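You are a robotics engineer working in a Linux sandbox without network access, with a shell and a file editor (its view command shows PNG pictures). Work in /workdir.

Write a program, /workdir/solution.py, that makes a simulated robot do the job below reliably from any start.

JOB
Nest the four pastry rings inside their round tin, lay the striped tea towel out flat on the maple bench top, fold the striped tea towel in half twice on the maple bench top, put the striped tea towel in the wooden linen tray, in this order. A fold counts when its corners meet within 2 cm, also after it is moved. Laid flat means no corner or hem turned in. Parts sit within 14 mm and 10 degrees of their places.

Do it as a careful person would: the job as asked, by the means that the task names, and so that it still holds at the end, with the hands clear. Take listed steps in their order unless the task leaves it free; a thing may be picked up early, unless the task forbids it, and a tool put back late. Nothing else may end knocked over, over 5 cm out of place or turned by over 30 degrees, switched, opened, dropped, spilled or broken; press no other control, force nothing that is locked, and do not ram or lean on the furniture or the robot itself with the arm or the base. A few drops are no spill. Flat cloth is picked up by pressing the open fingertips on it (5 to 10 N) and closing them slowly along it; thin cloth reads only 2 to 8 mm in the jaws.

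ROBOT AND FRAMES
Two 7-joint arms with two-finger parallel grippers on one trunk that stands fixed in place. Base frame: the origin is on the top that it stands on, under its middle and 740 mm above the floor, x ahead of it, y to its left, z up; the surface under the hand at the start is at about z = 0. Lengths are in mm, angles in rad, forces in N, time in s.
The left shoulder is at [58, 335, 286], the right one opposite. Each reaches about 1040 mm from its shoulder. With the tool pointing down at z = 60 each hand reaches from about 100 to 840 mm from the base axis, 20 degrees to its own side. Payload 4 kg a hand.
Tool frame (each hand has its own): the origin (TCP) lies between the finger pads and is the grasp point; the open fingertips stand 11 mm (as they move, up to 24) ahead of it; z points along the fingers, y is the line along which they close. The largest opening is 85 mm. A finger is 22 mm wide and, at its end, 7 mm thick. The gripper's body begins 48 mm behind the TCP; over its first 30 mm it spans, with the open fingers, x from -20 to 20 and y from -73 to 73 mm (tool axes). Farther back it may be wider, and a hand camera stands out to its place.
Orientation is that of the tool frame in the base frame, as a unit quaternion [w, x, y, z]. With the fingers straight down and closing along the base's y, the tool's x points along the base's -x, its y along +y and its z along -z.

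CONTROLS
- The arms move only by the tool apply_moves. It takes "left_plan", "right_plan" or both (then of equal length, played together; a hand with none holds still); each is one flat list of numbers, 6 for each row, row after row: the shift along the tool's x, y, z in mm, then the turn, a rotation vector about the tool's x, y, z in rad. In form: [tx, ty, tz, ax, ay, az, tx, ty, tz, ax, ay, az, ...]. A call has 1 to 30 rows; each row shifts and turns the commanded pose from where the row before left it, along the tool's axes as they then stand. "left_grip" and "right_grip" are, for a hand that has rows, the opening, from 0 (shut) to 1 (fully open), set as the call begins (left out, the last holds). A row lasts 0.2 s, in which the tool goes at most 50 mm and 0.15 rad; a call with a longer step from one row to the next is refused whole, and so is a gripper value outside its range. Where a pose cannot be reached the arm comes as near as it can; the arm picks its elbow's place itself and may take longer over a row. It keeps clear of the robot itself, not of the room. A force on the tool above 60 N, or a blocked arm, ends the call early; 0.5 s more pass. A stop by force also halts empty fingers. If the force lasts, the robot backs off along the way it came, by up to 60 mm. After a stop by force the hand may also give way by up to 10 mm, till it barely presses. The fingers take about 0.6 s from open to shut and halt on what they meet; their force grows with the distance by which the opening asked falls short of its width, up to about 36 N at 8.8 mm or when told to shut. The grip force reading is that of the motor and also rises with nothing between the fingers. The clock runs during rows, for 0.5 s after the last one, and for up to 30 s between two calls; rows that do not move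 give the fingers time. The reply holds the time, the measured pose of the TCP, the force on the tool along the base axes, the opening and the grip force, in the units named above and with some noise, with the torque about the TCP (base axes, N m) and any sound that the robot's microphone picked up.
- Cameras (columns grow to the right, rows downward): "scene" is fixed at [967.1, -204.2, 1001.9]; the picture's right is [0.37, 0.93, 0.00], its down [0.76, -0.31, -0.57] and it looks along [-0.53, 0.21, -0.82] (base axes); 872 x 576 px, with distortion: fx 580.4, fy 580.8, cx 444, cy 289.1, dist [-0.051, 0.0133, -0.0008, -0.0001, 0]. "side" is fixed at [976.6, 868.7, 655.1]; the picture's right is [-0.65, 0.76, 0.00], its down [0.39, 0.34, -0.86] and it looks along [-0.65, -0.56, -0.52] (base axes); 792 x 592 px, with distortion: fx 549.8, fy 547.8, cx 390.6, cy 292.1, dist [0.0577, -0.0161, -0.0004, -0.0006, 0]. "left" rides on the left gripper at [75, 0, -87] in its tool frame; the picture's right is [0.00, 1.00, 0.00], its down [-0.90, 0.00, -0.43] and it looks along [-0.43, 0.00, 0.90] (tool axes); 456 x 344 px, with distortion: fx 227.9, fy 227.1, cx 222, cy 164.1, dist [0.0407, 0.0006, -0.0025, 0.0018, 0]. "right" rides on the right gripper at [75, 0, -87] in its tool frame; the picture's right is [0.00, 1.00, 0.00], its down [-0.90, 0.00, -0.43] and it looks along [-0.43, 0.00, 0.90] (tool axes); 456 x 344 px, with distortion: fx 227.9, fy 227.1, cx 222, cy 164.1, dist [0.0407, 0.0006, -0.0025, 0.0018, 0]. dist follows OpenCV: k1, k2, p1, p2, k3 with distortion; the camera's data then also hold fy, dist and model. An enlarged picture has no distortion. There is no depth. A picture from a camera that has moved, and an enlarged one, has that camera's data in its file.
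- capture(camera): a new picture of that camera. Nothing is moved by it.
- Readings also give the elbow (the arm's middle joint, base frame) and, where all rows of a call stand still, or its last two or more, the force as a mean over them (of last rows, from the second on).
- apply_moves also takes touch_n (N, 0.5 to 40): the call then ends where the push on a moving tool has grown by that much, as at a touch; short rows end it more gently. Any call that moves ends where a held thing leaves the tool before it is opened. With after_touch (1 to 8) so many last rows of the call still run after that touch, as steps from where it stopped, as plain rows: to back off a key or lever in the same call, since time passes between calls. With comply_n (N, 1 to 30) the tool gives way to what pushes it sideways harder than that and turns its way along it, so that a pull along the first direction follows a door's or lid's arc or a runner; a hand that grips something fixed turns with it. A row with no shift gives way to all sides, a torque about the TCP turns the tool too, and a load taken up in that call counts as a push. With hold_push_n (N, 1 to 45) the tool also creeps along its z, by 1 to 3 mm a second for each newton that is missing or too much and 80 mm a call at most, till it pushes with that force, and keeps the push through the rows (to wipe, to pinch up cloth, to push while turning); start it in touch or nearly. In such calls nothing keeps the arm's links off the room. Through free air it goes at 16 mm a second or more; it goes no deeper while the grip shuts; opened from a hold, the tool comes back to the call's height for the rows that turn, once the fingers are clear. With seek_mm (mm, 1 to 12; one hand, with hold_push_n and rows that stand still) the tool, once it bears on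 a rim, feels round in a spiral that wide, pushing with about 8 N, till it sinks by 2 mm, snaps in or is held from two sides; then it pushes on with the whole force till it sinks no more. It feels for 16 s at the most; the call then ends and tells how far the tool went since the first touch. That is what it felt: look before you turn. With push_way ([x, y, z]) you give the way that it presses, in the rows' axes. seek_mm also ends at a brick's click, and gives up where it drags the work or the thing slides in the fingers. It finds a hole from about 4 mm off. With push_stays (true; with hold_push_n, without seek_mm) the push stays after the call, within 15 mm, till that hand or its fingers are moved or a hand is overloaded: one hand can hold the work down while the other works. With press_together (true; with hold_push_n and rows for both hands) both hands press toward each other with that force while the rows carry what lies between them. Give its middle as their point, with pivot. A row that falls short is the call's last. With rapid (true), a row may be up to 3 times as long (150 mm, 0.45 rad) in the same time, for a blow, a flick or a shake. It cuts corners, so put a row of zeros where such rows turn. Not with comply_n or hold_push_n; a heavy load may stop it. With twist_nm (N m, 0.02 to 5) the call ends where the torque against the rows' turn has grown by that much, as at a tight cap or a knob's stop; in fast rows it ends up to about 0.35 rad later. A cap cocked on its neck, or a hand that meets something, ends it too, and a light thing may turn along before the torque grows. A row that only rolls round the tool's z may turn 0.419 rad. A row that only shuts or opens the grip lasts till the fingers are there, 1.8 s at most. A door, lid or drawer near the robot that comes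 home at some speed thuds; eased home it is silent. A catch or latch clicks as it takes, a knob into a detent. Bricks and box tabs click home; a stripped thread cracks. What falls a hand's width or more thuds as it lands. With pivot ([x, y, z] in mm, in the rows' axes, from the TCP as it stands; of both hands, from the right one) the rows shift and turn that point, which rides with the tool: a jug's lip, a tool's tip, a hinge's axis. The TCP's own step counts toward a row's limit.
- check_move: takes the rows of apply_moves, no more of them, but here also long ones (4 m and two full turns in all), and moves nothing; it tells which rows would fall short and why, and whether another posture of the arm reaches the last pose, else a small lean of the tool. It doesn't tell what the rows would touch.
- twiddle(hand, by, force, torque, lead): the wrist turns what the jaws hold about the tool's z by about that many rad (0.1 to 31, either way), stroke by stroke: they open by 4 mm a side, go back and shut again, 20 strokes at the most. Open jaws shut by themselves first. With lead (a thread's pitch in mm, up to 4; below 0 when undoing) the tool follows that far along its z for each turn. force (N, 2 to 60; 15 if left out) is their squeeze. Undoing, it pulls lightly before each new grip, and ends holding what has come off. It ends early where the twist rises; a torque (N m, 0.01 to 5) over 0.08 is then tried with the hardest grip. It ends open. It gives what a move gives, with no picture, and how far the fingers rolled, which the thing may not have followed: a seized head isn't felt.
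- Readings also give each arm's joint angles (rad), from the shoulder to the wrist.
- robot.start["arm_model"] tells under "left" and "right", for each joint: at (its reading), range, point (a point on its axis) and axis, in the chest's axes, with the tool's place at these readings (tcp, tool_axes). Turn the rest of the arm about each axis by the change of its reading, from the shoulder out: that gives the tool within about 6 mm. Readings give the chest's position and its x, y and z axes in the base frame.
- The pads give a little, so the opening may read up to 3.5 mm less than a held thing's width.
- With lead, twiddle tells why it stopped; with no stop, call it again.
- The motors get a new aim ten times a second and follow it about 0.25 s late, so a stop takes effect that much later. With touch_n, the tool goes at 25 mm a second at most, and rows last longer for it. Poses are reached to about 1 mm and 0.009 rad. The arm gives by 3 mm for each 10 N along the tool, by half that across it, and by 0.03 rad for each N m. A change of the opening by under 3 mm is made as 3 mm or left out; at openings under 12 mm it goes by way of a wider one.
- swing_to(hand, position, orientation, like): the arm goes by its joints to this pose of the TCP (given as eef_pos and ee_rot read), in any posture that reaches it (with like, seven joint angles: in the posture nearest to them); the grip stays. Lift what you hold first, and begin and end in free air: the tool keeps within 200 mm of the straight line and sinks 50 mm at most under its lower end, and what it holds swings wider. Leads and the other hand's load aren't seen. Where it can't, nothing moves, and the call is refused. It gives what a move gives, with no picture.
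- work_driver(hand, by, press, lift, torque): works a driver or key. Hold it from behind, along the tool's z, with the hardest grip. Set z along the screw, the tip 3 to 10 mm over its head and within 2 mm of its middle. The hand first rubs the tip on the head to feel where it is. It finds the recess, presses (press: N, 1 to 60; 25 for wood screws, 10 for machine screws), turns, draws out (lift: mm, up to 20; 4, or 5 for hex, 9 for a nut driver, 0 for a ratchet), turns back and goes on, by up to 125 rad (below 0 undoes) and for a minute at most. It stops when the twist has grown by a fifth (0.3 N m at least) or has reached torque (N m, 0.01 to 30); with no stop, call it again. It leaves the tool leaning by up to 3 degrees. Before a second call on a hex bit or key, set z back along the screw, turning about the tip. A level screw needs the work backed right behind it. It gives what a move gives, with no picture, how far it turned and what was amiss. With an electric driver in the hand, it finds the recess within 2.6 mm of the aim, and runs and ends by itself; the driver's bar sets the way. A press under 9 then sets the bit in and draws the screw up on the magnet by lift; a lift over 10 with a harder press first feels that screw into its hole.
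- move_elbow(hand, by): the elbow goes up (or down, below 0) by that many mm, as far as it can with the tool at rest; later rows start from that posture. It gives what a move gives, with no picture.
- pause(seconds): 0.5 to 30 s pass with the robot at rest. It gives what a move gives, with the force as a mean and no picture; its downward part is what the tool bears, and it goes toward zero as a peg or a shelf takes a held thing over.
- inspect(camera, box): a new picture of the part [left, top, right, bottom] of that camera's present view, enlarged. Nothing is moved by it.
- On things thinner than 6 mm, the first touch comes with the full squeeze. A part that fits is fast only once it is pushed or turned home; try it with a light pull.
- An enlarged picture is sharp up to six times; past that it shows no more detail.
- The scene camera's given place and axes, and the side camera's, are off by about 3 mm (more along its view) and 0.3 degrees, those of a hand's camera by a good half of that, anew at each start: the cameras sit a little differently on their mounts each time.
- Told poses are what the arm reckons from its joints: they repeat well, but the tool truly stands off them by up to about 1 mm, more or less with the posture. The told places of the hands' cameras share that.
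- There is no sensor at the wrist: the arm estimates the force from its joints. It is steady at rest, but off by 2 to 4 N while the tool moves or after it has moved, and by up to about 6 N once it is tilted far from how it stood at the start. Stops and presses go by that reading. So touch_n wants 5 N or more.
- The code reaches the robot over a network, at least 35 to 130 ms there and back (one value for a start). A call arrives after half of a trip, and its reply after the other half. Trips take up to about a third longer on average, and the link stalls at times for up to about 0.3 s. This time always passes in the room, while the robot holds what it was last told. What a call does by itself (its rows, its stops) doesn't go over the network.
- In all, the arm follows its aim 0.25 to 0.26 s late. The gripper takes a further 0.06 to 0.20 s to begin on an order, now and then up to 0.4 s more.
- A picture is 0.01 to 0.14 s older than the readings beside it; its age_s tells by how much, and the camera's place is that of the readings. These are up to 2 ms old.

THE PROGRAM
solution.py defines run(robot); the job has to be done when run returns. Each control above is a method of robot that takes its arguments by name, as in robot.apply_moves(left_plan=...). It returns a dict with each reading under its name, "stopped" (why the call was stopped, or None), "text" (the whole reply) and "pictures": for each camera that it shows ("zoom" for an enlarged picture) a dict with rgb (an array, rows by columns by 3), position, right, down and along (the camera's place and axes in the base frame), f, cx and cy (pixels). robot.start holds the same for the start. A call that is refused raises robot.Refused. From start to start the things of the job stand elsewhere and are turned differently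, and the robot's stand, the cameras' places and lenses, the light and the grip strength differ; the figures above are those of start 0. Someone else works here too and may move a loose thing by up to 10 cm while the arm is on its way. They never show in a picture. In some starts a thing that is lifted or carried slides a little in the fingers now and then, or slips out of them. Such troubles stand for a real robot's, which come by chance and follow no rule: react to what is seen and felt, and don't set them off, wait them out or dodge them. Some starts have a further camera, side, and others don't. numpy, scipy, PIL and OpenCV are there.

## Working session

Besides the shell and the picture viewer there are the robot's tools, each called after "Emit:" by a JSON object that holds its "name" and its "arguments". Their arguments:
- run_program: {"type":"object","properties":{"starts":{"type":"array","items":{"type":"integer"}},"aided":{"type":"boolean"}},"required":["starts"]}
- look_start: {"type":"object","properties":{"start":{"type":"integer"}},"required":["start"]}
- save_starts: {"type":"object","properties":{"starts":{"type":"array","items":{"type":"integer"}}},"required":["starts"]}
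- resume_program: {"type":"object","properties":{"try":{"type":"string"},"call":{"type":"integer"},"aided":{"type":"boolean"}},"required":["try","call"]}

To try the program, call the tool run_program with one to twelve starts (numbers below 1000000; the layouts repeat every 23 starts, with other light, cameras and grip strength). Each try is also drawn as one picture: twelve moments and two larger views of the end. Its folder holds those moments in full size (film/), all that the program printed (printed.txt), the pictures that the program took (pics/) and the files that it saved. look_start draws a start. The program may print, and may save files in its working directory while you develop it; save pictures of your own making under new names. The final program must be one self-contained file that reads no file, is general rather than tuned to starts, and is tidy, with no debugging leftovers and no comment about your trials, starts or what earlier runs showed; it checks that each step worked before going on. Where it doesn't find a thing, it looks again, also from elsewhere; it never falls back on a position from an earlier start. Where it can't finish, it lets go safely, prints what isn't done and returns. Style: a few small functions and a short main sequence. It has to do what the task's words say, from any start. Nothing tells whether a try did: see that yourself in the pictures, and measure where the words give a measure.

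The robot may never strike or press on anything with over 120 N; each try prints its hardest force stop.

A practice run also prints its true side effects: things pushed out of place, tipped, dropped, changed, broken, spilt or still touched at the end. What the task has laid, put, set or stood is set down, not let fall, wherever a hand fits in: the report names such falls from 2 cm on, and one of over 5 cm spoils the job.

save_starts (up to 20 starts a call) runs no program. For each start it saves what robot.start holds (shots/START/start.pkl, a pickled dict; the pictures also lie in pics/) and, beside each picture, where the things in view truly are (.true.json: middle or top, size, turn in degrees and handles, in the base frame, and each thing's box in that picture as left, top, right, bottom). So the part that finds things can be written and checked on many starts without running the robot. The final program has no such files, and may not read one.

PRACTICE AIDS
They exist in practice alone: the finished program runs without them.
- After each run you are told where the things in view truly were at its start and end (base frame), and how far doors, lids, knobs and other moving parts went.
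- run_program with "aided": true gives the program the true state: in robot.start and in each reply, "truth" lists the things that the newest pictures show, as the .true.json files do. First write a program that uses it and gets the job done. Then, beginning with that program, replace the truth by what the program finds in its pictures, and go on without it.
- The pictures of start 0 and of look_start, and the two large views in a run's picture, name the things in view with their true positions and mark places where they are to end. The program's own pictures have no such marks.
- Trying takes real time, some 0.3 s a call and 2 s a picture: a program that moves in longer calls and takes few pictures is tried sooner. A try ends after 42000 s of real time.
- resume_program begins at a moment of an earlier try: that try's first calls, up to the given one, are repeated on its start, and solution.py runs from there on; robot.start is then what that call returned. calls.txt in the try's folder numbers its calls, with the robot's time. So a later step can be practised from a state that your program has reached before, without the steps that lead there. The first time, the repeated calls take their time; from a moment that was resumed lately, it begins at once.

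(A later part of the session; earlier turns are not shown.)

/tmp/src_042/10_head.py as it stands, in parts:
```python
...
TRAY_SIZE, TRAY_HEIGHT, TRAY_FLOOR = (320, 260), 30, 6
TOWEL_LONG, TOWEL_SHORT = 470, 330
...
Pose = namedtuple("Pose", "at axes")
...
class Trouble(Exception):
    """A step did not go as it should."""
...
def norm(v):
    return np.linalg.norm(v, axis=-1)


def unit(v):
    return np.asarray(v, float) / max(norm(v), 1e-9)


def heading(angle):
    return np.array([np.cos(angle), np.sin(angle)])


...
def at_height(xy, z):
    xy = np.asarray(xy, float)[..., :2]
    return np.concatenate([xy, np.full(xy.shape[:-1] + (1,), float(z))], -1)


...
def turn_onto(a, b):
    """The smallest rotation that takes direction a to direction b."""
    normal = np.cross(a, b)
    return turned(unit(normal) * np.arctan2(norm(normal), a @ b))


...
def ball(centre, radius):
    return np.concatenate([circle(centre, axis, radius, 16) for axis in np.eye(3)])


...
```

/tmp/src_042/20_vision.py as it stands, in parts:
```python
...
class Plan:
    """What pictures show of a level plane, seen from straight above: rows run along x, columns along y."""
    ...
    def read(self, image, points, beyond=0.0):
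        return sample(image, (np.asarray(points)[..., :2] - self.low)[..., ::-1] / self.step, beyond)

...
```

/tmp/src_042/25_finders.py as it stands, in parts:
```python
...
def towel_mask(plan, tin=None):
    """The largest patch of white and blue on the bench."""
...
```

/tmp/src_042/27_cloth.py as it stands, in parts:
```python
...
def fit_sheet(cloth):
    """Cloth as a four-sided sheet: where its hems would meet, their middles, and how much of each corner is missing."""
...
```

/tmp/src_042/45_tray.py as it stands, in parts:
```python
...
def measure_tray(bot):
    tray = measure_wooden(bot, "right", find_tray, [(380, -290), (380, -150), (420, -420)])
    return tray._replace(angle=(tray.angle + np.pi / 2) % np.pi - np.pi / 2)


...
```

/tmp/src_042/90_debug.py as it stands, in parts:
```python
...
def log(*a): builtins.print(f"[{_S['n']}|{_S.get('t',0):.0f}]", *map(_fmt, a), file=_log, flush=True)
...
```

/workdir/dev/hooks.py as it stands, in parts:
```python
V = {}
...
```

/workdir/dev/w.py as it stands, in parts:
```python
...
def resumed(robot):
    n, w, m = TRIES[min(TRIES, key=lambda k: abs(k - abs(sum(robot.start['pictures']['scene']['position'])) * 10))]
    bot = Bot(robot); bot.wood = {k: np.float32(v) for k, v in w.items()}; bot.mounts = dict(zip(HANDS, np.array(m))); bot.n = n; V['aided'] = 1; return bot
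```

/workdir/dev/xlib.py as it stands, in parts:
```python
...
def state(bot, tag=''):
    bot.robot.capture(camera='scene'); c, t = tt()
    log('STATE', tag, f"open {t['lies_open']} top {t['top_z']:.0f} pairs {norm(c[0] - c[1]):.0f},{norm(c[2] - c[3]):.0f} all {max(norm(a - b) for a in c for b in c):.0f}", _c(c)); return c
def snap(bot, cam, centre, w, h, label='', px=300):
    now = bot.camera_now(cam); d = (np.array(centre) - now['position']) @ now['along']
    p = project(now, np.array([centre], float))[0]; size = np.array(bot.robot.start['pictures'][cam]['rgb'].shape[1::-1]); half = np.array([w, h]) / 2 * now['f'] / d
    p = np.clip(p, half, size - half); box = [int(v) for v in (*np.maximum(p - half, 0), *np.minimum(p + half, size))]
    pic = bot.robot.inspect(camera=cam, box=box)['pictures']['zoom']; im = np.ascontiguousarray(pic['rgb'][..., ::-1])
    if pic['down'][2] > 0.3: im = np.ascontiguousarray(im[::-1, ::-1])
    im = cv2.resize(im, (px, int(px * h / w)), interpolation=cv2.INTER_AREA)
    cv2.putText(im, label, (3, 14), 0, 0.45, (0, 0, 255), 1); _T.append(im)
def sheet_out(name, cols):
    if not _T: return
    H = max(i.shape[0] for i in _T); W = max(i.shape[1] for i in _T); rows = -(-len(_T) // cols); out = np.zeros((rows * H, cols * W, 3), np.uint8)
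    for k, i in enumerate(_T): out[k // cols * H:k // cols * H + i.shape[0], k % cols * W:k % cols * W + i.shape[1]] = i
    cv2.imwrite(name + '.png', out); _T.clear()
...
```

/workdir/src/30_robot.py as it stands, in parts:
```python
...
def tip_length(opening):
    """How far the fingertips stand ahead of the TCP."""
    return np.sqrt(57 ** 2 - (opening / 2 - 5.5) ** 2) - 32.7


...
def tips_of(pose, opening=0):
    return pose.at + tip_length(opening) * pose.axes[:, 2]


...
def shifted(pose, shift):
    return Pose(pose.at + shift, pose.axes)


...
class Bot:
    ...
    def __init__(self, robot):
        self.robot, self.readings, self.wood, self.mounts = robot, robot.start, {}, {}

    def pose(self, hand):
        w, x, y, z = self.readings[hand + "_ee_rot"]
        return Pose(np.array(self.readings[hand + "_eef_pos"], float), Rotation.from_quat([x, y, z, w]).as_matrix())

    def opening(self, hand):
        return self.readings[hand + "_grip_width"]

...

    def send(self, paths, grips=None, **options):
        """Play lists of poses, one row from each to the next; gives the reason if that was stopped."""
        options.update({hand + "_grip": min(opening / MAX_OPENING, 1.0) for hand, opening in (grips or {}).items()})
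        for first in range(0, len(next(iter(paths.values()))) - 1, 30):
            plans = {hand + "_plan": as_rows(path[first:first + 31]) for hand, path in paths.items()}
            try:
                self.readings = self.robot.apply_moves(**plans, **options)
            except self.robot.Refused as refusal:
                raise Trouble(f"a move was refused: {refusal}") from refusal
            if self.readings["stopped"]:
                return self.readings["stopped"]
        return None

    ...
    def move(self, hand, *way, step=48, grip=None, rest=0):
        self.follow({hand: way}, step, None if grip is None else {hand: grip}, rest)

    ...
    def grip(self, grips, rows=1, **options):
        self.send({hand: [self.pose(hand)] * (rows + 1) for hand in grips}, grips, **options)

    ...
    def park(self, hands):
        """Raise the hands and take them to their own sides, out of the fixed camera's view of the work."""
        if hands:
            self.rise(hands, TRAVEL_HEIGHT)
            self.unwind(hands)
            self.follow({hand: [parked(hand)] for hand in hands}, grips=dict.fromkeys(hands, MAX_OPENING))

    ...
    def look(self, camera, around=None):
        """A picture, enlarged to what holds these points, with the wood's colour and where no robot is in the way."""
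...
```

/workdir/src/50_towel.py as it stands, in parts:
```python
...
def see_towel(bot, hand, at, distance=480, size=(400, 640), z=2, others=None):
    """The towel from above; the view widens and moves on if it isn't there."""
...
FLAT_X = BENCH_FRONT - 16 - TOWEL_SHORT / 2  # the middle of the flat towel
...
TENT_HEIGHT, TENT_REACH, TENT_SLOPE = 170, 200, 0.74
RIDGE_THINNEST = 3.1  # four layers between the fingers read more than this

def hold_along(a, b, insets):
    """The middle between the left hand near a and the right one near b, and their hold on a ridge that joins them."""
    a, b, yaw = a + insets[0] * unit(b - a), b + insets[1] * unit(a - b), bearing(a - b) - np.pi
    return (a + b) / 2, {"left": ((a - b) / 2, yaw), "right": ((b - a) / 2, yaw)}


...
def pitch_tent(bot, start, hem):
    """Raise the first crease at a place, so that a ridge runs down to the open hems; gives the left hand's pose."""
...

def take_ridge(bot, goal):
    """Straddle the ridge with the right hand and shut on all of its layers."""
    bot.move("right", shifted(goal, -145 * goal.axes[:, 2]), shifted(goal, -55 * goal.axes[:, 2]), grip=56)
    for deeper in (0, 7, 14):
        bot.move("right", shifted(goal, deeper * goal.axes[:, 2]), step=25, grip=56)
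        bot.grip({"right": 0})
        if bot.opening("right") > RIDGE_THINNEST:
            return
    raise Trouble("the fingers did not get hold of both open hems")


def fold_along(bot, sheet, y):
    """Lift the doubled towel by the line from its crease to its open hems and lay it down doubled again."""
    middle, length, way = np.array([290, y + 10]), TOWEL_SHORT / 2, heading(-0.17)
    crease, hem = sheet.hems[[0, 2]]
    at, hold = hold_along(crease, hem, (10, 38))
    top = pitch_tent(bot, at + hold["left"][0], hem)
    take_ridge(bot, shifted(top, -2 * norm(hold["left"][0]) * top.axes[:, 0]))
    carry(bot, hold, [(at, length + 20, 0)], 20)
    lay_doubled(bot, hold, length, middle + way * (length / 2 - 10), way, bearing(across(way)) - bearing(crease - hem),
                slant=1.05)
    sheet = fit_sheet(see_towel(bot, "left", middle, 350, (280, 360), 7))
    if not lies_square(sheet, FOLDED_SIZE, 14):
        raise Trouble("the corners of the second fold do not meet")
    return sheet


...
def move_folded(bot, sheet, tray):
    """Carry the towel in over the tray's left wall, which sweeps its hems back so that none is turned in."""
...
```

Emit:
{"name": "resume_program", "arguments": {"try": "043_start100", "call": 257, "aided": true}}

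```text
start 100: the program ran to its end; ended at 395 s after 29 calls; force stops 0; side effects: linen tray was pushed out of place; striped towel is still touched; picture: runs/044_start100/film.png
truly, at the start (base frame, mm): shallow round tin middle [485.0, 473.0, 17.0], turned 69.0 degrees; red pastry ring middle [501.0, 308.0, 24.0], turned -30.0 degrees; yellow pastry ring middle [375.0, 402.0, 24.0], turned 131.0 degrees; green pastry ring middle [385.0, 486.0, 24.0], turned -119.0 degrees; blue pastry ring middle [388.0, 255.0, 14.0], turned -47.0 degrees; striped tea towel middle [367.0, -15.0, 21.0], its own corners [[367.0, 25.0, 1.0], [285.0, -114.0, 1.0], [394.0, -82.0, 23.0], [488.0, 112.0, 2.0]], 20% lying open; maple bench top top [182.0, 30.0, 0.0], turned 90.0 degrees; wooden linen tray top [335.0, -351.0, 6.0], turned 80.0 degrees; long drying board middle [402.0, 400.0, 5.0], turned 90.0 degrees
truly, at the end (base frame, mm): shallow round tin middle [485.0, 473.0, 17.0], turned 69.0 degrees; red pastry ring middle [485.0, 473.0, 27.0], turned -9.0 degrees; yellow pastry ring middle [484.0, 473.0, 27.0], turned 107.0 degrees; green pastry ring middle [486.0, 474.0, 27.0], turned -126.0 degrees; blue pastry ring middle [485.0, 473.0, 27.0], turned -15.0 degrees; striped tea towel middle [412.0, -97.0, 67.0], its own corners [[310.0, -38.0, 2.0], [305.0, -50.0, 8.0], [305.0, -34.0, 11.0], [315.0, -38.0, 3.0]], 12% lying open; maple bench top top [182.0, 30.0, 0.0], turned 90.0 degrees; wooden linen tray top [395.0, -206.0, 6.0], turned 80.0 degrees; wooden linen tray middle [395.0, -206.0, 15.0], turned 80.0 degrees; cream bakery box right front ear middle [315.0, -132.0, -308.0], turned to -0.0 degrees (shut 90.0, open 0.0); cream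 bakery box right side middle [315.0, -32.0, -308.0], turned to 0.0 degrees (shut 90.0, open 0.0)
truly, parts that move: cream bakery box right back ear turns from 90 (shut) to 0 (open) degrees: 0 at the start, 0 to 0 on the way, 0 at the end; cream bakery box right front ear turns from 90 (shut) to 0 (open) degrees: -0 at the start, -0 to -0 on the way, -0 at the end; cream bakery box right side turns from 90 (shut) to 0 (open) degrees: 0 at the start, 0 to 0 on the way, 0 at the end
<run_path>.Trouble: the towel slipped out of the fingers
```

Emit:
{"name": "resume_program", "arguments": {"try": "043_start106", "call": 217, "aided": true}}

```text
start 106: the program ran to its end; ended at 347 s after 29 calls; force stops 0; side effects: striped towel is still touched; picture: runs/045_start106/film.png
truly, at the start (base frame, mm): shallow round tin middle [504.0, 477.0, 17.0], turned 77.0 degrees; red pastry ring middle [288.0, 527.0, 24.0], turned -24.0 degrees; yellow pastry ring middle [332.0, 460.0, 24.0], turned 54.0 degrees; green pastry ring middle [318.0, 597.0, 24.0], turned -27.0 degrees; blue pastry ring middle [343.0, 296.0, 14.0], turned -105.0 degrees; striped tea towel middle [347.0, 204.0, 21.0], its own corners [[351.0, 244.0, 1.0], [239.0, 131.0, 1.0], [353.0, 134.0, 20.0], [507.0, 300.0, 2.0]], 21% lying open; maple bench top top [182.0, 130.0, 0.0], turned 90.0 degrees; wooden linen tray top [381.0, -271.0, 6.0], turned 91.0 degrees; long drying board middle [388.0, 507.0, 5.0], turned 91.0 degrees; wooden linen tray middle [381.0, -271.0, 15.0], turned 91.0 degrees
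truly, at the end (base frame, mm): shallow round tin middle [504.0, 477.0, 17.0], turned 77.0 degrees; red pastry ring middle [504.0, 476.0, 27.0], turned -84.0 degrees; yellow pastry ring middle [505.0, 477.0, 27.0], turned 46.0 degrees; green pastry ring middle [504.0, 476.0, 27.0], turned -55.0 degrees; blue pastry ring middle [503.0, 476.0, 27.0], turned -35.0 degrees; striped tea towel middle [393.0, 141.0, 83.0], its own corners [[488.0, 94.0, 1.0], [384.0, 18.0, 13.0], [379.0, 6.0, 13.0], [288.0, 141.0, 1.0]], 18% lying open; maple bench top top [182.0, 130.0, 0.0], turned 90.0 degrees; wooden linen tray top [381.0, -271.0, 6.0], turned 91.0 degrees; long drying board middle [388.0, 507.0, 5.0], turned 91.0 degrees; wooden linen tray middle [381.0, -271.0, 15.0], turned 91.0 degrees
<run_path>.Trouble: the towel slipped out of the fingers
```

```bash
cd /workdir; ls -ld --time-style=full-iso runs/04[4-9]*/log.txt runs/04[4-9]*/calls.txt | cut -c30-; for d in runs/04[45]*; do echo $d; grep -E "STATE|PRINT|Trouble|Error|PINCH|real" $d/log.txt | cut -c1-200; done
```

```text
 1970-01-01 00:00:00.000000000 +0000 runs/044_start100/calls.txt
 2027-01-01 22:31:37.692031723 +0000 runs/044_start100/log.txt
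 1970-01-01 00:00:00.000000000 +0000 runs/045_start106/calls.txt
 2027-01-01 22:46:43.428069925 +0000 runs/045_start106/log.txt
runs/044_start100
[16|386] PINCH l6.5/6 r12.2/22 
[18|391] STATE z138 open 0.06 top 183 pairs 18,20 all 38 [[318,-1,31],[312,-17,38],[317,20,42],[324,5,31]]
[21|392] STATE z125 open 0.06 top 170 pairs 17,20 all 38 [[314,-17,18],[309,-32,25],[314,6,28],[321,-10,18]]
[24|394] STATE z120 open 0.07 top 165 pairs 11,18 all 20 [[308,-47,14],[304,-54,21],[306,-35,25],[313,-47,14]]
    raise Trouble("the towel slipped out of the fingers")
<run_path>.Trouble: the towel slipped out of the fingers
[26|395] real 165.45
runs/045_start106
[13|332] PINCH l2.4/17 
[15|335] STATE tent 2.4 open 0.26 top 183 pairs 4,10 all 276 [[528,100,1],[531,100,3],[256,123,3],[259,132,1]]
[21|341] STATE at open 0.26 top 183 pairs 4,10 all 276 [[528,100,1],[531,100,3],[256,123,3],[259,132,1]]
[24|343] STATE shut 0.3 open 0.26 top 183 pairs 4,9 all 276 [[528,100,1],[531,100,3],[256,124,3],[259,132,1]]
    raise Trouble("the towel slipped out of the fingers")
<run_path>.Trouble: the towel slipped out of the fingers
[26|346] real 117.44
```

```bash
cd /workdir; grep " mv " runs/044_start100/log.txt | tail -9 | cut -c1-170; python3 -c "
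import cv2,numpy as np
a=cv2.imread('runs/044_start100/exp.png');b=cv2.imread('runs/045_start106/exp.png');cv2.imwrite('v/exp.png',np.vstack([a,b]))"
```

```text
[12|381]    mv l[345,184,23] F[11,-1,20] w26.2/7.4 j[0.7,0.6,0.3] r[308,10,24] F[5,1,18] w27.7/10.5 j[0.7,0.7,-0.4] 1
[13|382]    mv l[334,186,24] F[4,-1,21] w18.2/11.8 j[0.7,0.6,0.3] r[302,11,25] F[5,1,18] w23.9/19.0 j[0.7,0.7,-0.4] 1
[14|384]    mv l[331,187,25] F[2,-1,10] w16.0/4.1 j[0.7,0.6,0.3] r[301,10,28] F[4,2,14] w18.2/13.8 j[0.7,0.7,-0.4] 1
[15|385]    mv l[332,186,27] F[3,-1,15] w6.5/7.1 j[0.7,0.6,0.3] r[302,10,29] F[5,2,16] w12.5/23.8 j[0.7,0.7,-0.4] 1
[16|386]    mv l[328,188,40] F[1,1,-1] w6.5/6.0 j[0.8,0.5,0.4] r[298,8,41] F[0,3,0] w12.2/22.0 j[0.7,0.7,-0.4] 1
[17|391]    mv l[516,-42,162] F[-2,1,0] w6.1/5.6 j[0.8,0.8,0.3] r[337,-12,162] F[0,2,2] w11.0/19.9 j[0.8,0.4,-0.1] 23
[20|392]    mv l[512,-59,149] F[0,1,1] w6.1/5.3 j[0.8,0.8,0.3] r[333,-27,149] F[1,1,2] w11.0/20.2 j[0.8,0.4,-0.1] 2
[23|394]    mv l[504,-108,144] F[0,2,-1] w6.1/5.5 j[0.9,0.9,0.2] r[325,-76,144] F[-1,0,2] w11.0/20.7 j[0.7,0.4,-0.1] 3
[26|395]    mv l[499,-133,116] F[0,2,0] w6.1/5.0 j[0.9,0.9,0.2] r[321,-101,116] F[-1,1,0] w11.0/20.3 j[0.7,0.4,-0.1] 2
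```

View /workdir/v/exp.png

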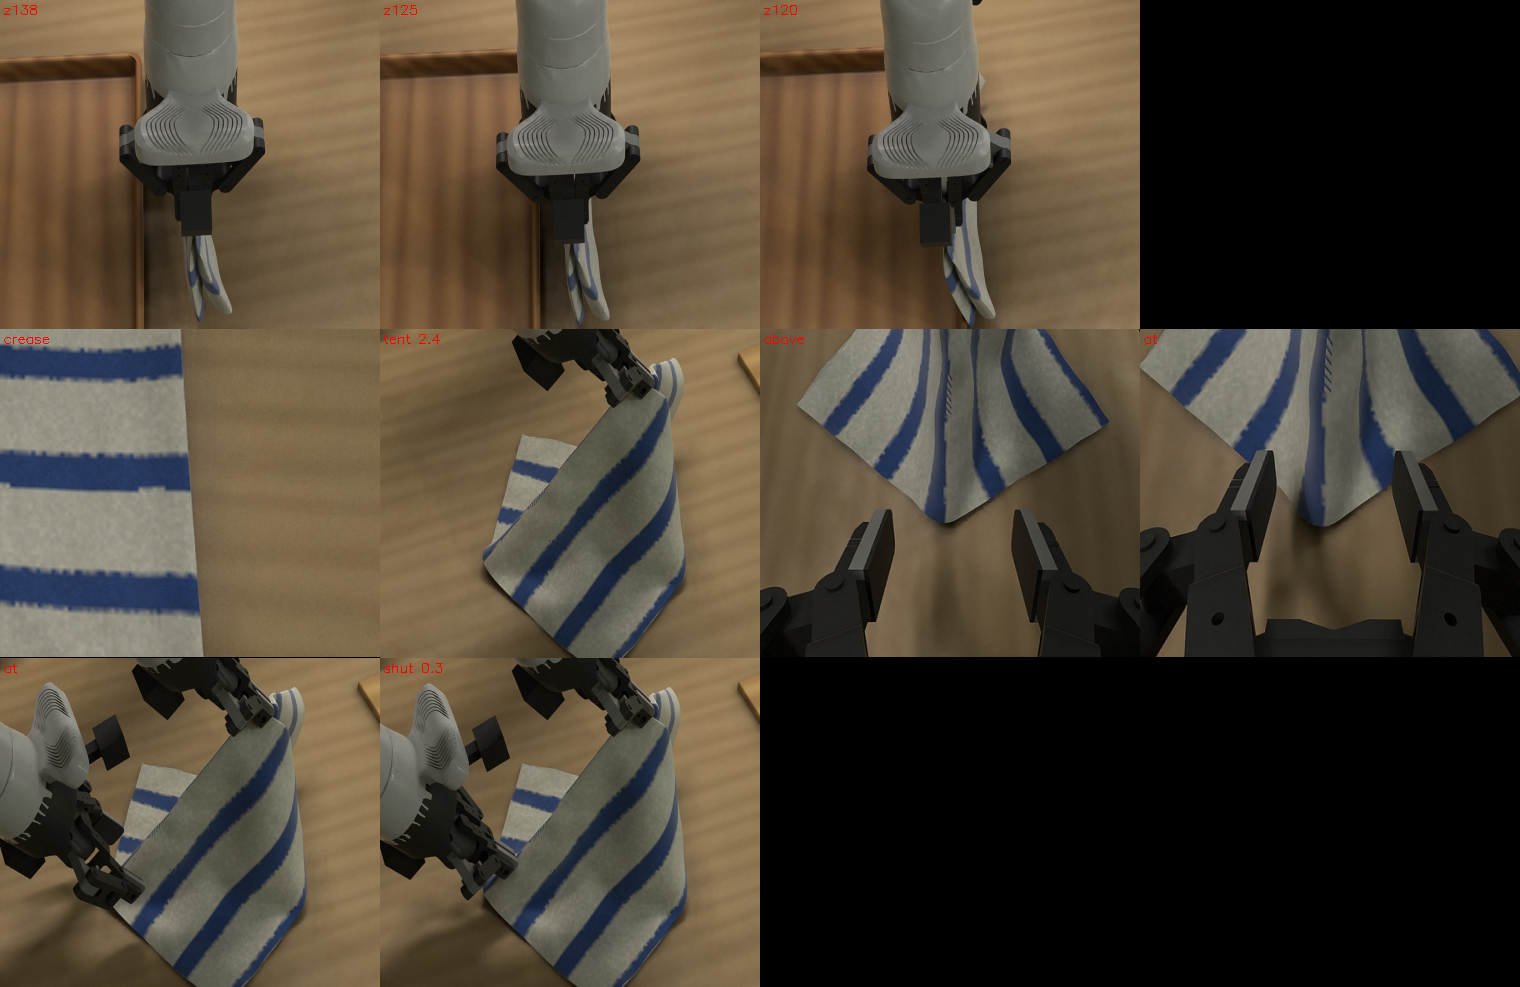

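```bash
cd /workdir; cut -c1-200 runs/045_start106/log.txt | head -24; for s in 100 101 102 104 107 108 110 111; do echo $s; grep -A14 -m1 "STEP pitch_tent" runs/043_start$s/log.txt | grep " mv " | sed -n '2p;7p;9p' | cut -c14-62 | tr '\n' ' '; grep -B3 -m1 "STEP pitch_tent" runs/043_start$s/log.txt | grep SEEN | sed -E 's/.*(top [0-9]+).*(len \S+).* S (.*)/\1 \2 \3/'; done
```

```text
[1|313]    mv l[410,105,385] F[1,0,1] w85.2/0.0 j[0.7,0.2,0.2] r[400,-441,330] F[0,0,-1] w24.3/0.1 j[0.7,0.2,1.3] 2
[2|313] SEEN open 0.5 top 17 area 0.51 miss [2,1,3,0] len [334,238,333,232] pairs 4,13 all 336 T [[553,-9,1],[556,-11,3],[221,-7,3],[220,6,1]] S [[565,219],[231,229],[223,-8],[556,-12]]
[4|317]    mv l[399,213,36] F[0,1,1] w41.7/0.0 j[0.6,0.6,0.3] 13
[5|319]    mv l[399,214,25] F[1,0,2] w41.7/0.2 j[0.5,0.6,0.3] 7
[6|320]    mv l[399,214,25] F[0,1,9] w35.1/1.1 j[0.5,0.6,0.3] 1
[7|322]    mv l[400,213,26] F[1,0,8] w28.5/1.9 j[0.5,0.6,0.3] 1
[8|323]    mv l[399,213,26] F[0,0,8] w21.9/1.3 j[0.5,0.6,0.3] 1
[9|324]    mv l[400,212,26] F[1,0,8] w15.6/1.1 j[0.5,0.6,0.3] 1
[10|325]    mv l[400,212,26] F[0,0,8] w9.3/1.3 j[0.5,0.6,0.3] 1
[11|326]    mv l[398,213,28] F[0,1,2] w8.7/0.3 j[0.5,0.6,0.3] 1
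[12|331]    mv l[398,213,28] F[0,0,2] w2.4/16.7 j[0.5,0.6,0.3] 1
[13|332]    mv l[399,213,49] F[0,0,1] w2.4/16.7 j[0.6,0.6,0.3] 1
[13|332] PINCH l2.4/17 
[14|335]    mv l[396,171,188] F[0,0,2] w2.4/16.8 j[1.3,0.8,0.8] 10
[15|335] STATE tent 2.4 open 0.26 top 183 pairs 4,10 all 276 [[528,100,1],[531,100,3],[256,123,3],[259,132,1]]
[17|340]    mv r[390,-2,103] F[0,-2,1] w56.4/0.0 j[0.7,0.6,0.4] 20
[19|341]    mv r[392,35,62] F[0,-3,1] w56.4/0.1 j[0.7,0.8,0.4] 3
[21|341] STATE at open 0.26 top 183 pairs 4,10 all 276 [[528,100,1],[531,100,3],[256,123,3],[259,132,1]]
[23|343]    mv r[392,34,63] F[2,-2,0] w0.3/38.2 j[0.7,0.8,0.4] 1
[24|343] STATE shut 0.3 open 0.26 top 183 pairs 4,9 all 276 [[528,100,1],[531,100,3],[256,124,3],[259,132,1]]
[26|346]    mv l[398,212,210] F[1,0,0] w2.4/16.6 j[0.9,0.3,0.7] r[390,26,209] F[1,0,1] w0.3/37.8 j[1.4,0.6,1.0] 11
[26|346] Traceback (most recent call last):
  File "solution.py", line 1669, in run
    try: _run(_Spy(robot))
100
mv l[395,215,24] F[-2,2,8] w42.2/0.5 j[0.5,0.6,0. mv l[396,214,26] F[-2,2,8] w8.7/2.2 j[0.5,0.6,0.2 mv l[395,215,28] F[-1,2,0] w3.0/18.1 j[0.5,0.6,0. top 14 len [336,238,331,235] [[563,226],[227,230],[228,-8],[558,-10]]
101
mv l[395,217,24] F[-2,0,7] w42.4/0.6 j[0.4,0.6,0. mv l[395,217,26] F[-1,4,10] w8.3/1.3 j[0.4,0.6,0. mv l[395,217,27] F[1,2,0] w3.2/26.2 j[0.4,0.6,0.1 top 14 len [337,239,332,235] [[564,225],[227,231],[227,-8],[559,-9]]
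102
mv l[398,216,24] F[0,3,10] w42.0/2.1 j[0.5,0.6,0. mv l[397,215,26] F[0,2,9] w8.8/2.2 j[0.5,0.6,0.2] mv l[397,215,27] F[-1,0,-1] w4.3/25.8 j[0.5,0.6,0 top 14 len [333,236,332,236] [[563,229],[230,225],[232,-11],[565,-7]]
104
mv l[395,217,24] F[-1,0,8] w41.9/0.6 j[0.4,0.6,0. mv l[396,216,26] F[0,-1,7] w7.9/2.4 j[0.4,0.6,0.2 mv l[395,217,28] F[-1,1,-1] w3.2/34.1 j[0.4,0.6,0 top 14 len [335,236,337,235] [[564,226],[229,228],[225,-8],[561,-10]]
107
mv l[395,216,24] F[-2,1,8] w42.9/1.5 j[0.2,0.6,-0 mv l[396,215,26] F[0,2,8] w6.3/2.0 j[0.2,0.6,-0.1 mv l[395,216,26] F[0,-1,-1] w2.6/43.1 j[0.2,0.6,- top 14 len [333,236,335,237] [[563,224],[230,228],[229,-8],[563,-13]]
108
mv l[393,220,24] F[0,2,9] w42.5/1.1 j[0.4,0.6,0.1 mv l[393,220,26] F[-1,0,7] w7.3/2.1 j[0.4,0.6,0.1 mv l[393,220,27] F[-1,0,-1] w3.3/34.3 j[0.4,0.6,0 top 13 len [337,236,331,239] [[562,229],[225,229],[227,-7],[558,-10]]
110
mv l[396,220,28] F[4,0,2] w42.3/0.2 j[0.5,0.6,0.3 mv l[396,219,26] F[3,1,8] w8.1/1.3 j[0.5,0.6,0.3] mv l[396,220,29] F[4,1,2] w3.6/23.7 j[0.5,0.6,0.3 top 14 len [338,237,338,237] [[564,229],[226,229],[227,-8],[564,-8]]
111
mv l[397,219,24] F[1,0,6] w42.8/2.3 j[0.4,0.6,0.1 mv l[397,219,26] F[0,2,9] w7.2/3.0 j[0.4,0.6,0.1] mv l[397,219,27] F[2,2,-1] w4.0/23.5 j[0.4,0.6,0. top 13 len [333,237,336,237] [[563,226],[230,228],[226,-9],[562,-11]]
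```

```bash
cd /workdir; grep -nE "grip\(|grip=|holds" src/40_rings.py; sed -n 232,275p src/40_rings.py; sed -n 1,100p src/20_vision.py; grep -n -A22 "def towel_mask" src/25_finders.py
```

```text
72:        bot.move("left", Pose(at_height(at, z) - back * axes[:, 0], axes), grip=opening, rest=1)
117:             shifted(grasp, -20 * inward), grip=min(diameter + 18, MAX_OPENING))
120:    bot.grip({"left": diameter - 7})
127:    """Lower what the left hand holds by about this much, until it stands, and draw the hand away."""
135:    bot.grip({"left": diameter + 10})
241:        for spot in free_spots(scene, colour, ring.at)[:bot.holds("left")]:
268:    """Set down whatever the left hand holds, and raise it."""
269:    if bot.holds("left"):
272:    bot.grip({"left": bot.opening("left") + 12})
    """Carry a standing ring to the tin, low, and put it in; if it does not go in, take it to a free spot."""
    yaw = best_yaw(ring_top(ring), ring.axis, RINGS[colour], obstacles(scene, colour))
    grasp = top_grasp(ring_top(ring), ring.axis, RINGS[colour], yaw)
    in_hand, carry = (ring.at - grasp.at) @ grasp.axes, BOARD_HEIGHT + 1.5 * RING_HEIGHT + 10
    take(bot, grasp, RINGS[colour], carry - ring.at[2])
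    try:
        if not any(lower_into_tin(bot, colour, in_hand, tin) for _ in range(2)):
            raise Trouble(f"the {colour} ring does not go down into the tin")
    except Trouble:
        for spot in free_spots(scene, colour, ring.at)[:bot.holds("left")]:
            bot.move("left", Pose(at_height(spot, carry + in_hand[2]), downward(easy_yaw("left", spot))))
        raise


def next_ring_step(bot, count):
    """Level the tin, stand the next ring up or nest it, whichever is due; gives how many rings should be nested."""
    colour = list(RINGS)[min(count, len(RINGS) - 1)]
    scene = survey_rings(bot, colour)
    tin, nested = measure_tin(bot, scene)
    if nested == len(RINGS):
        return None
    if nested != count:
        return nested
    scene = aligned(scene, tin)
    if tilt(tin.axis) > LEVEL:
        level_tin(bot, scene, tin)
        return count
    ring, scene = measure_ring(bot, scene, colour)
    if tilt(ring.axis) > 0.8:
        stand_up(bot, scene, colour, ring)
        return count
    nest_ring(bot, scene, colour, ring, tin)
    return count + 1


def let_go_of_ring(bot):
    """Set down whatever the left hand holds, and raise it."""
    if bot.holds("left"):
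        with suppress(Trouble):
            bot.feel("left", -bot.pose("left").at[2] * UP, 3)
    bot.grip({"left": bot.opening("left") + 12})
    bot.shift({"left": max(TRAVEL_HEIGHT - bot.pose("left").at[2], 0) * UP})


# ---------------------------------------------------------------- pictures

def project(picture, points):
    rays = np.asarray(points, float) - picture["position"]
    depth = np.maximum(rays @ picture["along"], 1.0)
    x, y = rays @ picture["right"] / depth, rays @ picture["down"] / depth
    if "dist" in picture:
        k1, k2, p1, p2, k3 = picture["dist"]
        r = np.minimum(x * x + y * y, 2.0)
        gain = 1 + r * (k1 + r * (k2 + r * k3))
        x, y = x * gain + 2 * p1 * x * y + p2 * (r + 2 * x * x), y * gain + p1 * (r + 2 * y * y) + 2 * p2 * x * y
    return np.stack([picture["cx"] + picture["f"] * x, picture["cy"] + picture.get("fy", picture["f"]) * y], -1)


def sample(image, pixels, beyond=0.0):
    return ndimage.map_coordinates(image.astype(np.float32, copy=False), [pixels[..., 1], pixels[..., 0]],
                                   output=float, order=1, cval=beyond)


def disc(radius):
    size = 2 * int(round(radius)) + 1
    return cv2.getStructuringElement(cv2.MORPH_ELLIPSE, (size, size))


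def morph(mask, operation, radius):
    return cv2.morphologyEx(mask.astype(np.uint8), operation, disc(radius)) > 0


def largest(mask):
    labels, count = ndimage.label(mask)
    return labels == 1 + np.argmax(np.bincount(labels.ravel())[1:]) if count else mask


def edge_distance(mask):
    """Signed distance in pixels from a mask's edge; below 0 inside it."""
    out, inside = (cv2.distanceTransform(m.astype(np.uint8), cv2.DIST_L2, 5) for m in (~mask, mask))
    return np.where(mask, 0.5 - inside, out - 0.5).clip(-1e3, 1e3)


def tints(rgb, wood):
    """Brightness, red against green and green against blue, as logarithms relative to the bench's wood."""
    logs = np.log(cv2.GaussianBlur(rgb.astype(np.float32), (0, 0), 0.8) / wood + 0.04)
    return logs.mean(-1), logs[..., 0] - logs[..., 1], logs[..., 1] - logs[..., 2]


def colours(rgb, wood):
    _, red, yellow = tints(rgb, wood)
    masks = {"red": red > 0.35,
             "yellow": (yellow > 0.45) & (np.abs(red) < 0.25),
             "green": (red < -0.22) & (yellow > -0.06),
             "blue": yellow < -0.5}
    painted = np.any(list(masks.values()), 0)
    masks["grey"] = (red + yellow < -0.28) & ~painted
    masks["thing"] = masks["grey"] | painted
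    return masks


class Plan:
    """What pictures show of a level plane, seen from straight above: rows run along x, columns along y."""

    def __init__(self, pictures, low, high, z=0.0, step=2.0):
        self.low, self.step = np.array(low, float), step
        self.points = np.stack(np.meshgrid(*(np.arange(a, b, step) for a, b in zip(low, high)), indexing="ij"), -1)
        self.rgb = np.ones(self.points.shape[:2] + (3,), np.float32)
        self.seen = np.zeros(self.points.shape[:2], bool)
        for picture in pictures:
            pixels = project(picture, at_height(self.points, z)).astype(np.float32)
            fresh = (sample(picture["clear"], pixels) > 0.99) & ~self.seen
            rgb = cv2.remap(picture["rgb"], pixels, None, cv2.INTER_LINEAR) / picture["wood"]
            self.rgb[fresh] = rgb[fresh]
            self.seen |= fresh
        self.masks = colours(self.rgb, 1.0)

    def read(self, image, points, beyond=0.0):
        return sample(image, (np.asarray(points)[..., :2] - self.low)[..., ::-1] / self.step, beyond)

    def peak(self, score):
        return self.points[np.unravel_index(np.argmax(score), score.shape)]

    def morph(self, mask, operation, radius):
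        return morph(mask, operation, radius / self.step)


def fit_rect(plan, feature, size, near, far):
    """The rectangle along whose outline the feature falls most from `near` inside to `far` outside."""
    def bands(at, angle):
        return [rect_outline(Rect(at, angle, np.add(size, 2 * grow)), 80) for grow in (-near, far)]

    reach = int(norm(size) / 2 / plan.step) + 10
    found = []
    for angle in np.radians(np.arange(-90, 90, 2)):
        kernel = np.zeros((2 * reach + 1,) * 2, np.float32)
        for band, sign in zip(bands(np.zeros(2), angle), (1, -1)):
            np.add.at(kernel, tuple(np.round(band / plan.step + reach).astype(int).T), sign / len(band))
        score = cv2.filter2D(feature, -1, kernel, borderType=cv2.BORDER_CONSTANT)
        found.append((score.max(), angle, plan.peak(score)))
    score, angle, at = max(found, key=lambda f: f[0])
    return Rect(at, angle, size), score


35:def towel_mask(plan, tin=None):
36-    """The largest patch of white and blue on the bench."""
37-    cloth = (plan.masks["grey"] | plan.masks["blue"]) & plan.seen
38-    if tin is not None:
39-        cloth &= norm(plan.points - tin[:2]) > TIN_DIAMETER / 2 + 10
40-    labels, count = ndimage.label(plan.morph(cloth, cv2.MORPH_OPEN, 4))
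41-    if not count:
42-        return np.zeros_like(cloth)
43-    blue, white = (ndimage.sum(plan.masks[c], labels, range(1, count + 1)) for c in ("blue", "grey"))
44-    body = labels == 1 + np.argmax(np.minimum(3 * blue, white))
45-    return ndimage.binary_fill_holes(cloth & plan.morph(body, cv2.MORPH_DILATE, 6))
46-
47-
48-def find_ring(plan, colour, towel):
49-    """The rough middle of a ring; the towel's stripes don't count as the blue one."""
50-    mask = plan.masks[colour] & plan.seen & (plan.points[..., 0] < BENCH_FRONT + 20)
51-    if colour == "blue":
52-        white = plan.morph(plan.masks["grey"] & towel, cv2.MORPH_OPEN, 4)
53-        mask &= ~plan.morph(white, cv2.MORPH_DILATE, 14)
54-    radius = RINGS[colour] / 2
55-    amount = cv2.filter2D(mask.astype(np.float32), -1, disc((radius + 8) / plan.step).astype(np.float32))
56-    if amount.max() * plan.step ** 2 < 5 * radius:
57-        return None
```

```bash
cd /workdir; python3 - <<'EOF'
import re
p='src/30_robot.py'; s=open(p).read()
s=s.replace('''self.robot, self.readings, self.wood, self.mounts = robot, robot.start, {}, {}''','''self.robot, self.readings, self.wood, self.mounts, self.asked = robot, robot.start, {}, {}, {}''')
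s=s.replace('''    def send(self, paths, grips=None, **options):
        """Play lists of poses, one row from each to the next; gives the reason if that was stopped."""
''','''    def has_cloth(self, hand):
        return self.asked.get(hand) == 0 and 0.8 < self.opening(hand) < 20

    def send(self, paths, grips=None, **options):
        """Play lists of poses, one row from each to the next; gives the reason if that was stopped."""
        self.asked.update(grips or {})
''')
open(p,'w').write(s)
p='src/50_towel.py'; s=open(p).read()
s=s.replace('bot.holds','bot.has_cloth')
a=s.index('def take_ridge'); b=s.index('    carry(bot, hold, [(at, length + 20, 0)], 20)')
s=s[:a]+'''def find_ridge_end(bot, guess):
    """Where the tent's ridge ends, by two views of the right hand's camera as it comes down toward the guess."""
    down, planes, points = unit(-guess.axes[:2, 0]), [], []
    for back in (160, 50):
        bot.move("right", shifted(guess, 30 * guess.axes[:, 0] - back * guess.axes[:, 2]), grip=56, rest=1)
        end = tips_of(guess)
        picture = bot.look("right", ball(end, 60))
        plan = Plan([picture], end[:2] - 70, end[:2] + 70, end[2], 0.5)
        cloth = plan.points[towel_mask(plan)]
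        if not len(cloth):
            raise Trouble("the towel does not hang as a tent")
        ray = unit(at_height(cloth[cloth @ down > (cloth @ down).max() - 2].mean(0), end[2]) - picture["position"])
        planes.append(np.eye(3) - np.outer(ray, ray))
        points.append(planes[-1] @ picture["position"])
    return np.linalg.solve(sum(planes), sum(points))


def take_ridge(bot, top, length):
    """Straddle the ridge near its end with the right hand and shut on all of its layers; gives the hands' span."""
    guess = shifted(top, -length * top.axes[:, 0])
    slope = find_ridge_end(bot, guess) + RIDGE_DEPTH * top.axes[:, 2] - tips_of(top)
    span, axes = norm(slope) - RIDGE_MARGIN, turn_onto(-top.axes[:, 0], unit(slope)) @ top.axes
    if norm(slope + length * top.axes[:, 0]) > 50:
        raise Trouble("the towel does not hang as a tent")
    for deeper in (0, 7):
        at = tips_of(top) + span * unit(slope) + (deeper - tip_length(0)) * axes[:, 2]
        bot.move("right", Pose(at, axes), step=25, grip=56)
        bot.grip({"right": 0})
        if bot.opening("right") > RIDGE_THINNEST:
            return span
    raise Trouble("the fingers did not get hold of both open hems")


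def fold_along(bot, sheet, y):
    """Lift the doubled towel by the line from its crease to its open hems and lay it down doubled again."""
    middle, length, way = np.array([290, y + 10]), TOWEL_SHORT / 2, heading(-0.17)
    crease, hem = sheet.hems[[0, 2]]
    start = crease + 10 * unit(hem - crease)
    span = take_ridge(bot, pitch_tent(bot, start, hem), norm(hem - start))
    at, hold = hold_along(start, hem, (0, norm(hem - start) - span))
'''+s[b:]
s=s.replace("RIDGE_THINNEST = 3.1  # four layers between the fingers read more than this","RIDGE_DEPTH, RIDGE_MARGIN = 22, 34  # where the right hand takes the ridge: below its top and short of its end\nRIDGE_THINNEST = 3.0  # four layers between the fingers read more than this")
open(p,'w').write(s)
EOF
cat > dev/u1.py <<'EOF'

def look2(bot, tag, p, w=300, h=260, cam='scene'): state(bot, tag); snap(bot, cam, np.array(p, float), w, h, tag, 380)
def mid_tips(bot): return (tips_of(bot.pose('left')) + tips_of(bot.pose('right'))) / 2
def film_carry(bot, each=False):
    global carry
    plain = carry
    def filmed(bot, hold, way, step=48, rest=0, lean=None):
        if not V.get('once') and V.get('f2'): V['once'] = 1; look2(bot, f'shut {bot.opening("left")} {bot.opening("right")}', mid_tips(bot) * [1, 1, 0.7])
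        for part in ([[w] for w in way] if each and not rest else [way]):
            plain(bot, hold, part, step, rest, lean); m = mid_tips(bot); look2(bot, f'z{m[2]:.0f}', m * [1, 1, 0.5], *V.get('box', (300, 260)))
    carry = filmed
_fre = find_ridge_end
def find_ridge_end(bot, guess):
    e = _fre(bot, guess); log('PINCH end', (e - tips_of(guess)) @ guess.axes, e); return e
def t_step(bot, each):
    tray = measure_tray(bot); sheet = fit_sheet(see_towel(bot, "left", (290, 115), 350, (280, 360), 7))
    film_carry(bot, each); move_folded(bot, sheet, tray); bot.park(['left'])
    s = fit_sheet(see_towel(bot, "right", tray.at, 400, (340, 340), TRAY_FLOOR + 7)); state(bot, f'END {s.hems.mean(0) - tray.at}')
    snap(bot, 'right', at_height(tray.at, 10), 340, 295, 'end', 380)
def _run(robot):
    bot = resumed(robot); n = bot.n
    try:
        if n in (100, 104, 111, 101, 108): t_step(bot, True)
        elif n in (106, 107, 110):
            sheet = fit_sheet(see_towel(bot, "left", (FLAT_X, 105), 480, (400, 340), 5)); V['f2'] = 1
            film_carry(bot); fold_along(bot, sheet, 105); snap(bot, 'left', np.array([290, 115, 10.]), 340, 295, 'end', 380)
    finally: sheet_out('exp', 4)
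EOF
./mk.sh dev/xlib.py dev/hooks.py dev/w.py dev/u1.py
```

```text
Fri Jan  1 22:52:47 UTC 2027
```

Emit:
{"name": "resume_program", "arguments": {"try": "043_start100", "call": 257, "aided": true}}

```text
start 100: the program ran to its end; ended at 411 s after 49 calls; force stops 0; side effects: linen tray was pushed out of place; picture: runs/046_start100/film.png
truly, at the start (base frame, mm): shallow round tin middle [485.0, 473.0, 17.0], turned 69.0 degrees; red pastry ring middle [501.0, 308.0, 24.0], turned -30.0 degrees; yellow pastry ring middle [375.0, 402.0, 24.0], turned 131.0 degrees; green pastry ring middle [385.0, 486.0, 24.0], turned -119.0 degrees; blue pastry ring middle [388.0, 255.0, 14.0], turned -47.0 degrees; striped tea towel middle [367.0, -15.0, 21.0], its own corners [[367.0, 25.0, 1.0], [285.0, -114.0, 1.0], [394.0, -82.0, 23.0], [488.0, 112.0, 2.0]], 20% lying open; maple bench top top [182.0, 30.0, 0.0], turned 90.0 degrees; wooden linen tray top [335.0, -351.0, 6.0], turned 80.0 degrees; long drying board middle [402.0, 400.0, 5.0], turned 90.0 degrees
truly, at the end (base frame, mm): shallow round tin middle [485.0, 473.0, 17.0], turned 69.0 degrees; red pastry ring middle [485.0, 473.0, 27.0], turned -9.0 degrees; yellow pastry ring middle [484.0, 473.0, 27.0], turned 107.0 degrees; green pastry ring middle [486.0, 474.0, 27.0], turned -126.0 degrees; blue pastry ring middle [485.0, 473.0, 27.0], turned -15.0 degrees; striped tea towel middle [401.0, -197.0, 11.0], its own corners [[312.0, -88.0, 9.0], [317.0, -89.0, 7.0], [301.0, -100.0, 16.0], [317.0, -89.0, 11.0]], 25% lying open; maple bench top top [182.0, 30.0, 0.0], turned 90.0 degrees; wooden linen tray top [395.0, -206.0, 6.0], turned 80.0 degrees; wooden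 linen tray middle [395.0, -206.0, 15.0], turned 80.0 degrees; long drying board middle [402.0, 400.0, 5.0], turned 90.0 degrees
truly, parts that move: cream bakery box right side turns from 90 (shut) to 0 (open) degrees: 0 at the start, 0 to 0 on the way, 0 at the end; cream bakery box right back ear turns from 90 (shut) to 0 (open) degrees: 0 at the start, 0 to 0 on the way, 0 at the end; cream bakery box right front ear turns from 90 (shut) to 0 (open) degrees: -0 at the start, -0 to -0 on the way, -0 at the end
```

Emit:
{"name": "resume_program", "arguments": {"try": "043_start106", "call": 217, "aided": true}}

```text
start 106: the program ran to its end; ended at 362 s after 40 calls; force stops 0; side effects: none; picture: runs/047_start106/film.png
truly, at the start (base frame, mm): shallow round tin middle [504.0, 477.0, 17.0], turned 77.0 degrees; red pastry ring middle [288.0, 527.0, 24.0], turned -24.0 degrees; yellow pastry ring middle [332.0, 460.0, 24.0], turned 54.0 degrees; green pastry ring middle [318.0, 597.0, 24.0], turned -27.0 degrees; blue pastry ring middle [343.0, 296.0, 14.0], turned -105.0 degrees; striped tea towel middle [347.0, 204.0, 21.0], its own corners [[351.0, 244.0, 1.0], [239.0, 131.0, 1.0], [353.0, 134.0, 20.0], [507.0, 300.0, 2.0]], 21% lying open; maple bench top top [182.0, 130.0, 0.0], turned 90.0 degrees; wooden linen tray top [381.0, -271.0, 6.0], turned 91.0 degrees; long drying board middle [388.0, 507.0, 5.0], turned 91.0 degrees; wooden linen tray middle [381.0, -271.0, 15.0], turned 91.0 degrees
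truly, at the end (base frame, mm): shallow round tin middle [504.0, 477.0, 17.0], turned 77.0 degrees; red pastry ring middle [504.0, 476.0, 27.0], turned -84.0 degrees; yellow pastry ring middle [505.0, 477.0, 27.0], turned 46.0 degrees; green pastry ring middle [504.0, 476.0, 27.0], turned -55.0 degrees; blue pastry ring middle [503.0, 476.0, 27.0], turned -35.0 degrees; striped tea towel middle [298.0, 101.0, 4.0], its own corners [[199.0, -4.0, 3.0], [213.0, -7.0, 1.0], [206.0, -2.0, 6.0], [201.0, 11.0, 3.0]], 27% lying open; maple bench top top [182.0, 130.0, 0.0], turned 90.0 degrees; wooden linen tray top [381.0, -271.0, 6.0], turned 91.0 degrees; wooden linen tray middle [381.0, -271.0, 15.0], turned 91.0 degrees
```

```bash
cd /workdir; cat > dev/lastn.sh <<'EOF'
#!/bin/bash
cd /workdir; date; ds=$(ls -d runs/*/ | tail -${1:-1}); for d in $ds; do echo $d; grep -E "STATE|TRIAL|PRINT|Trouble:|Error|PINCH" $d/log.txt | cut -c1-200; done
python3 -c "
import cv2,numpy as np,sys
ims=[cv2.imread(d+'exp.png') for d in sys.argv[1:]]; ims=[i for i in ims if i is not None]
if ims: w=max(i.shape[1] for i in ims); cv2.imwrite('v/exp.png',np.vstack([np.pad(i,((0,0),(0,w-i.shape[1]),(0,0))) for i in ims]))" $ds
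EOF
chmod +x dev/lastn.sh; dev/lastn.sh 2
```

```text
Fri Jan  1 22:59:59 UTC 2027
runs/046_start100/
[16|386] PINCH l4.9/27 r9.5/26 
[18|391] STATE z138 open 0.06 top 182 pairs 25,30 all 53 [[322,-10,19],[324,-35,18],[315,12,40],[329,-7,21]]
[21|392] STATE z125 open 0.07 top 169 pairs 24,29 all 53 [[319,-20,6],[321,-44,4],[314,3,28],[327,-14,8]]
[24|394] STATE z120 open 0.07 top 164 pairs 9,25 all 31 [[314,-45,5],[319,-51,1],[306,-37,26],[319,-46,7]]
[27|395] STATE z92 open 0.12 top 136 pairs 16,18 all 27 [[313,-36,5],[318,-51,1],[305,-33,16],[318,-37,4]]
[30|396] STATE z50 open 0.14 top 95 pairs 6,14 all 15 [[308,-67,36],[313,-66,33],[300,-71,38],[314,-68,40]]
[33|398] STATE z26 open 0.18 top 71 pairs 5,17 all 18 [[306,-73,9],[311,-74,7],[297,-81,15],[311,-73,10]]
[36|399] STATE z15 open 0.19 top 58 pairs 5,21 all 21 [[305,-91,9],[309,-92,7],[292,-103,14],[309,-92,10]]
[45|410] STATE END [6.14941035 8.75049301] open 0.25 top 36 pairs 5,20 all 21 [[312,-88,9],[317,-89,7],[301,-100,16],[317,-89,11]]
runs/047_start106/
[12|332] PINCH l2.4/21 
[17|340] PINCH end [1.4, -8.1, 4.9] [382.2, 27.0, 16.0]
[20|344] STATE shut 2.4 4.5 open 0.22 top 184 pairs 4,10 all 250 [[513,92,1],[516,91,3],[267,116,3],[270,125,1]]
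[23|347] STATE z185 open 0.09 top 208 pairs 9,16 all 26 [[395,-15,40],[400,-8,41],[376,-17,47],[384,-5,41]]
[26|350] STATE hang open 0.08 top 197 pairs 13,23 all 28 [[129,7,47],[138,16,44],[116,11,60],[129,25,47]]
[27|350] STATE z185 open 0.09 top 197 pairs 14,23 all 27 [[116,9,47],[126,19,44],[105,14,61],[118,27,47]]
[30|354] STATE laid open 0.26 top 39 pairs 14,15 all 23 [[199,-4,3],[213,-7,1],[205,-2,6],[201,12,3]]
[31|354] STATE z28 open 0.26 top 39 pairs 14,15 all 23 [[199,-4,3],[213,-7,1],[205,-2,6],[201,12,3]]
```

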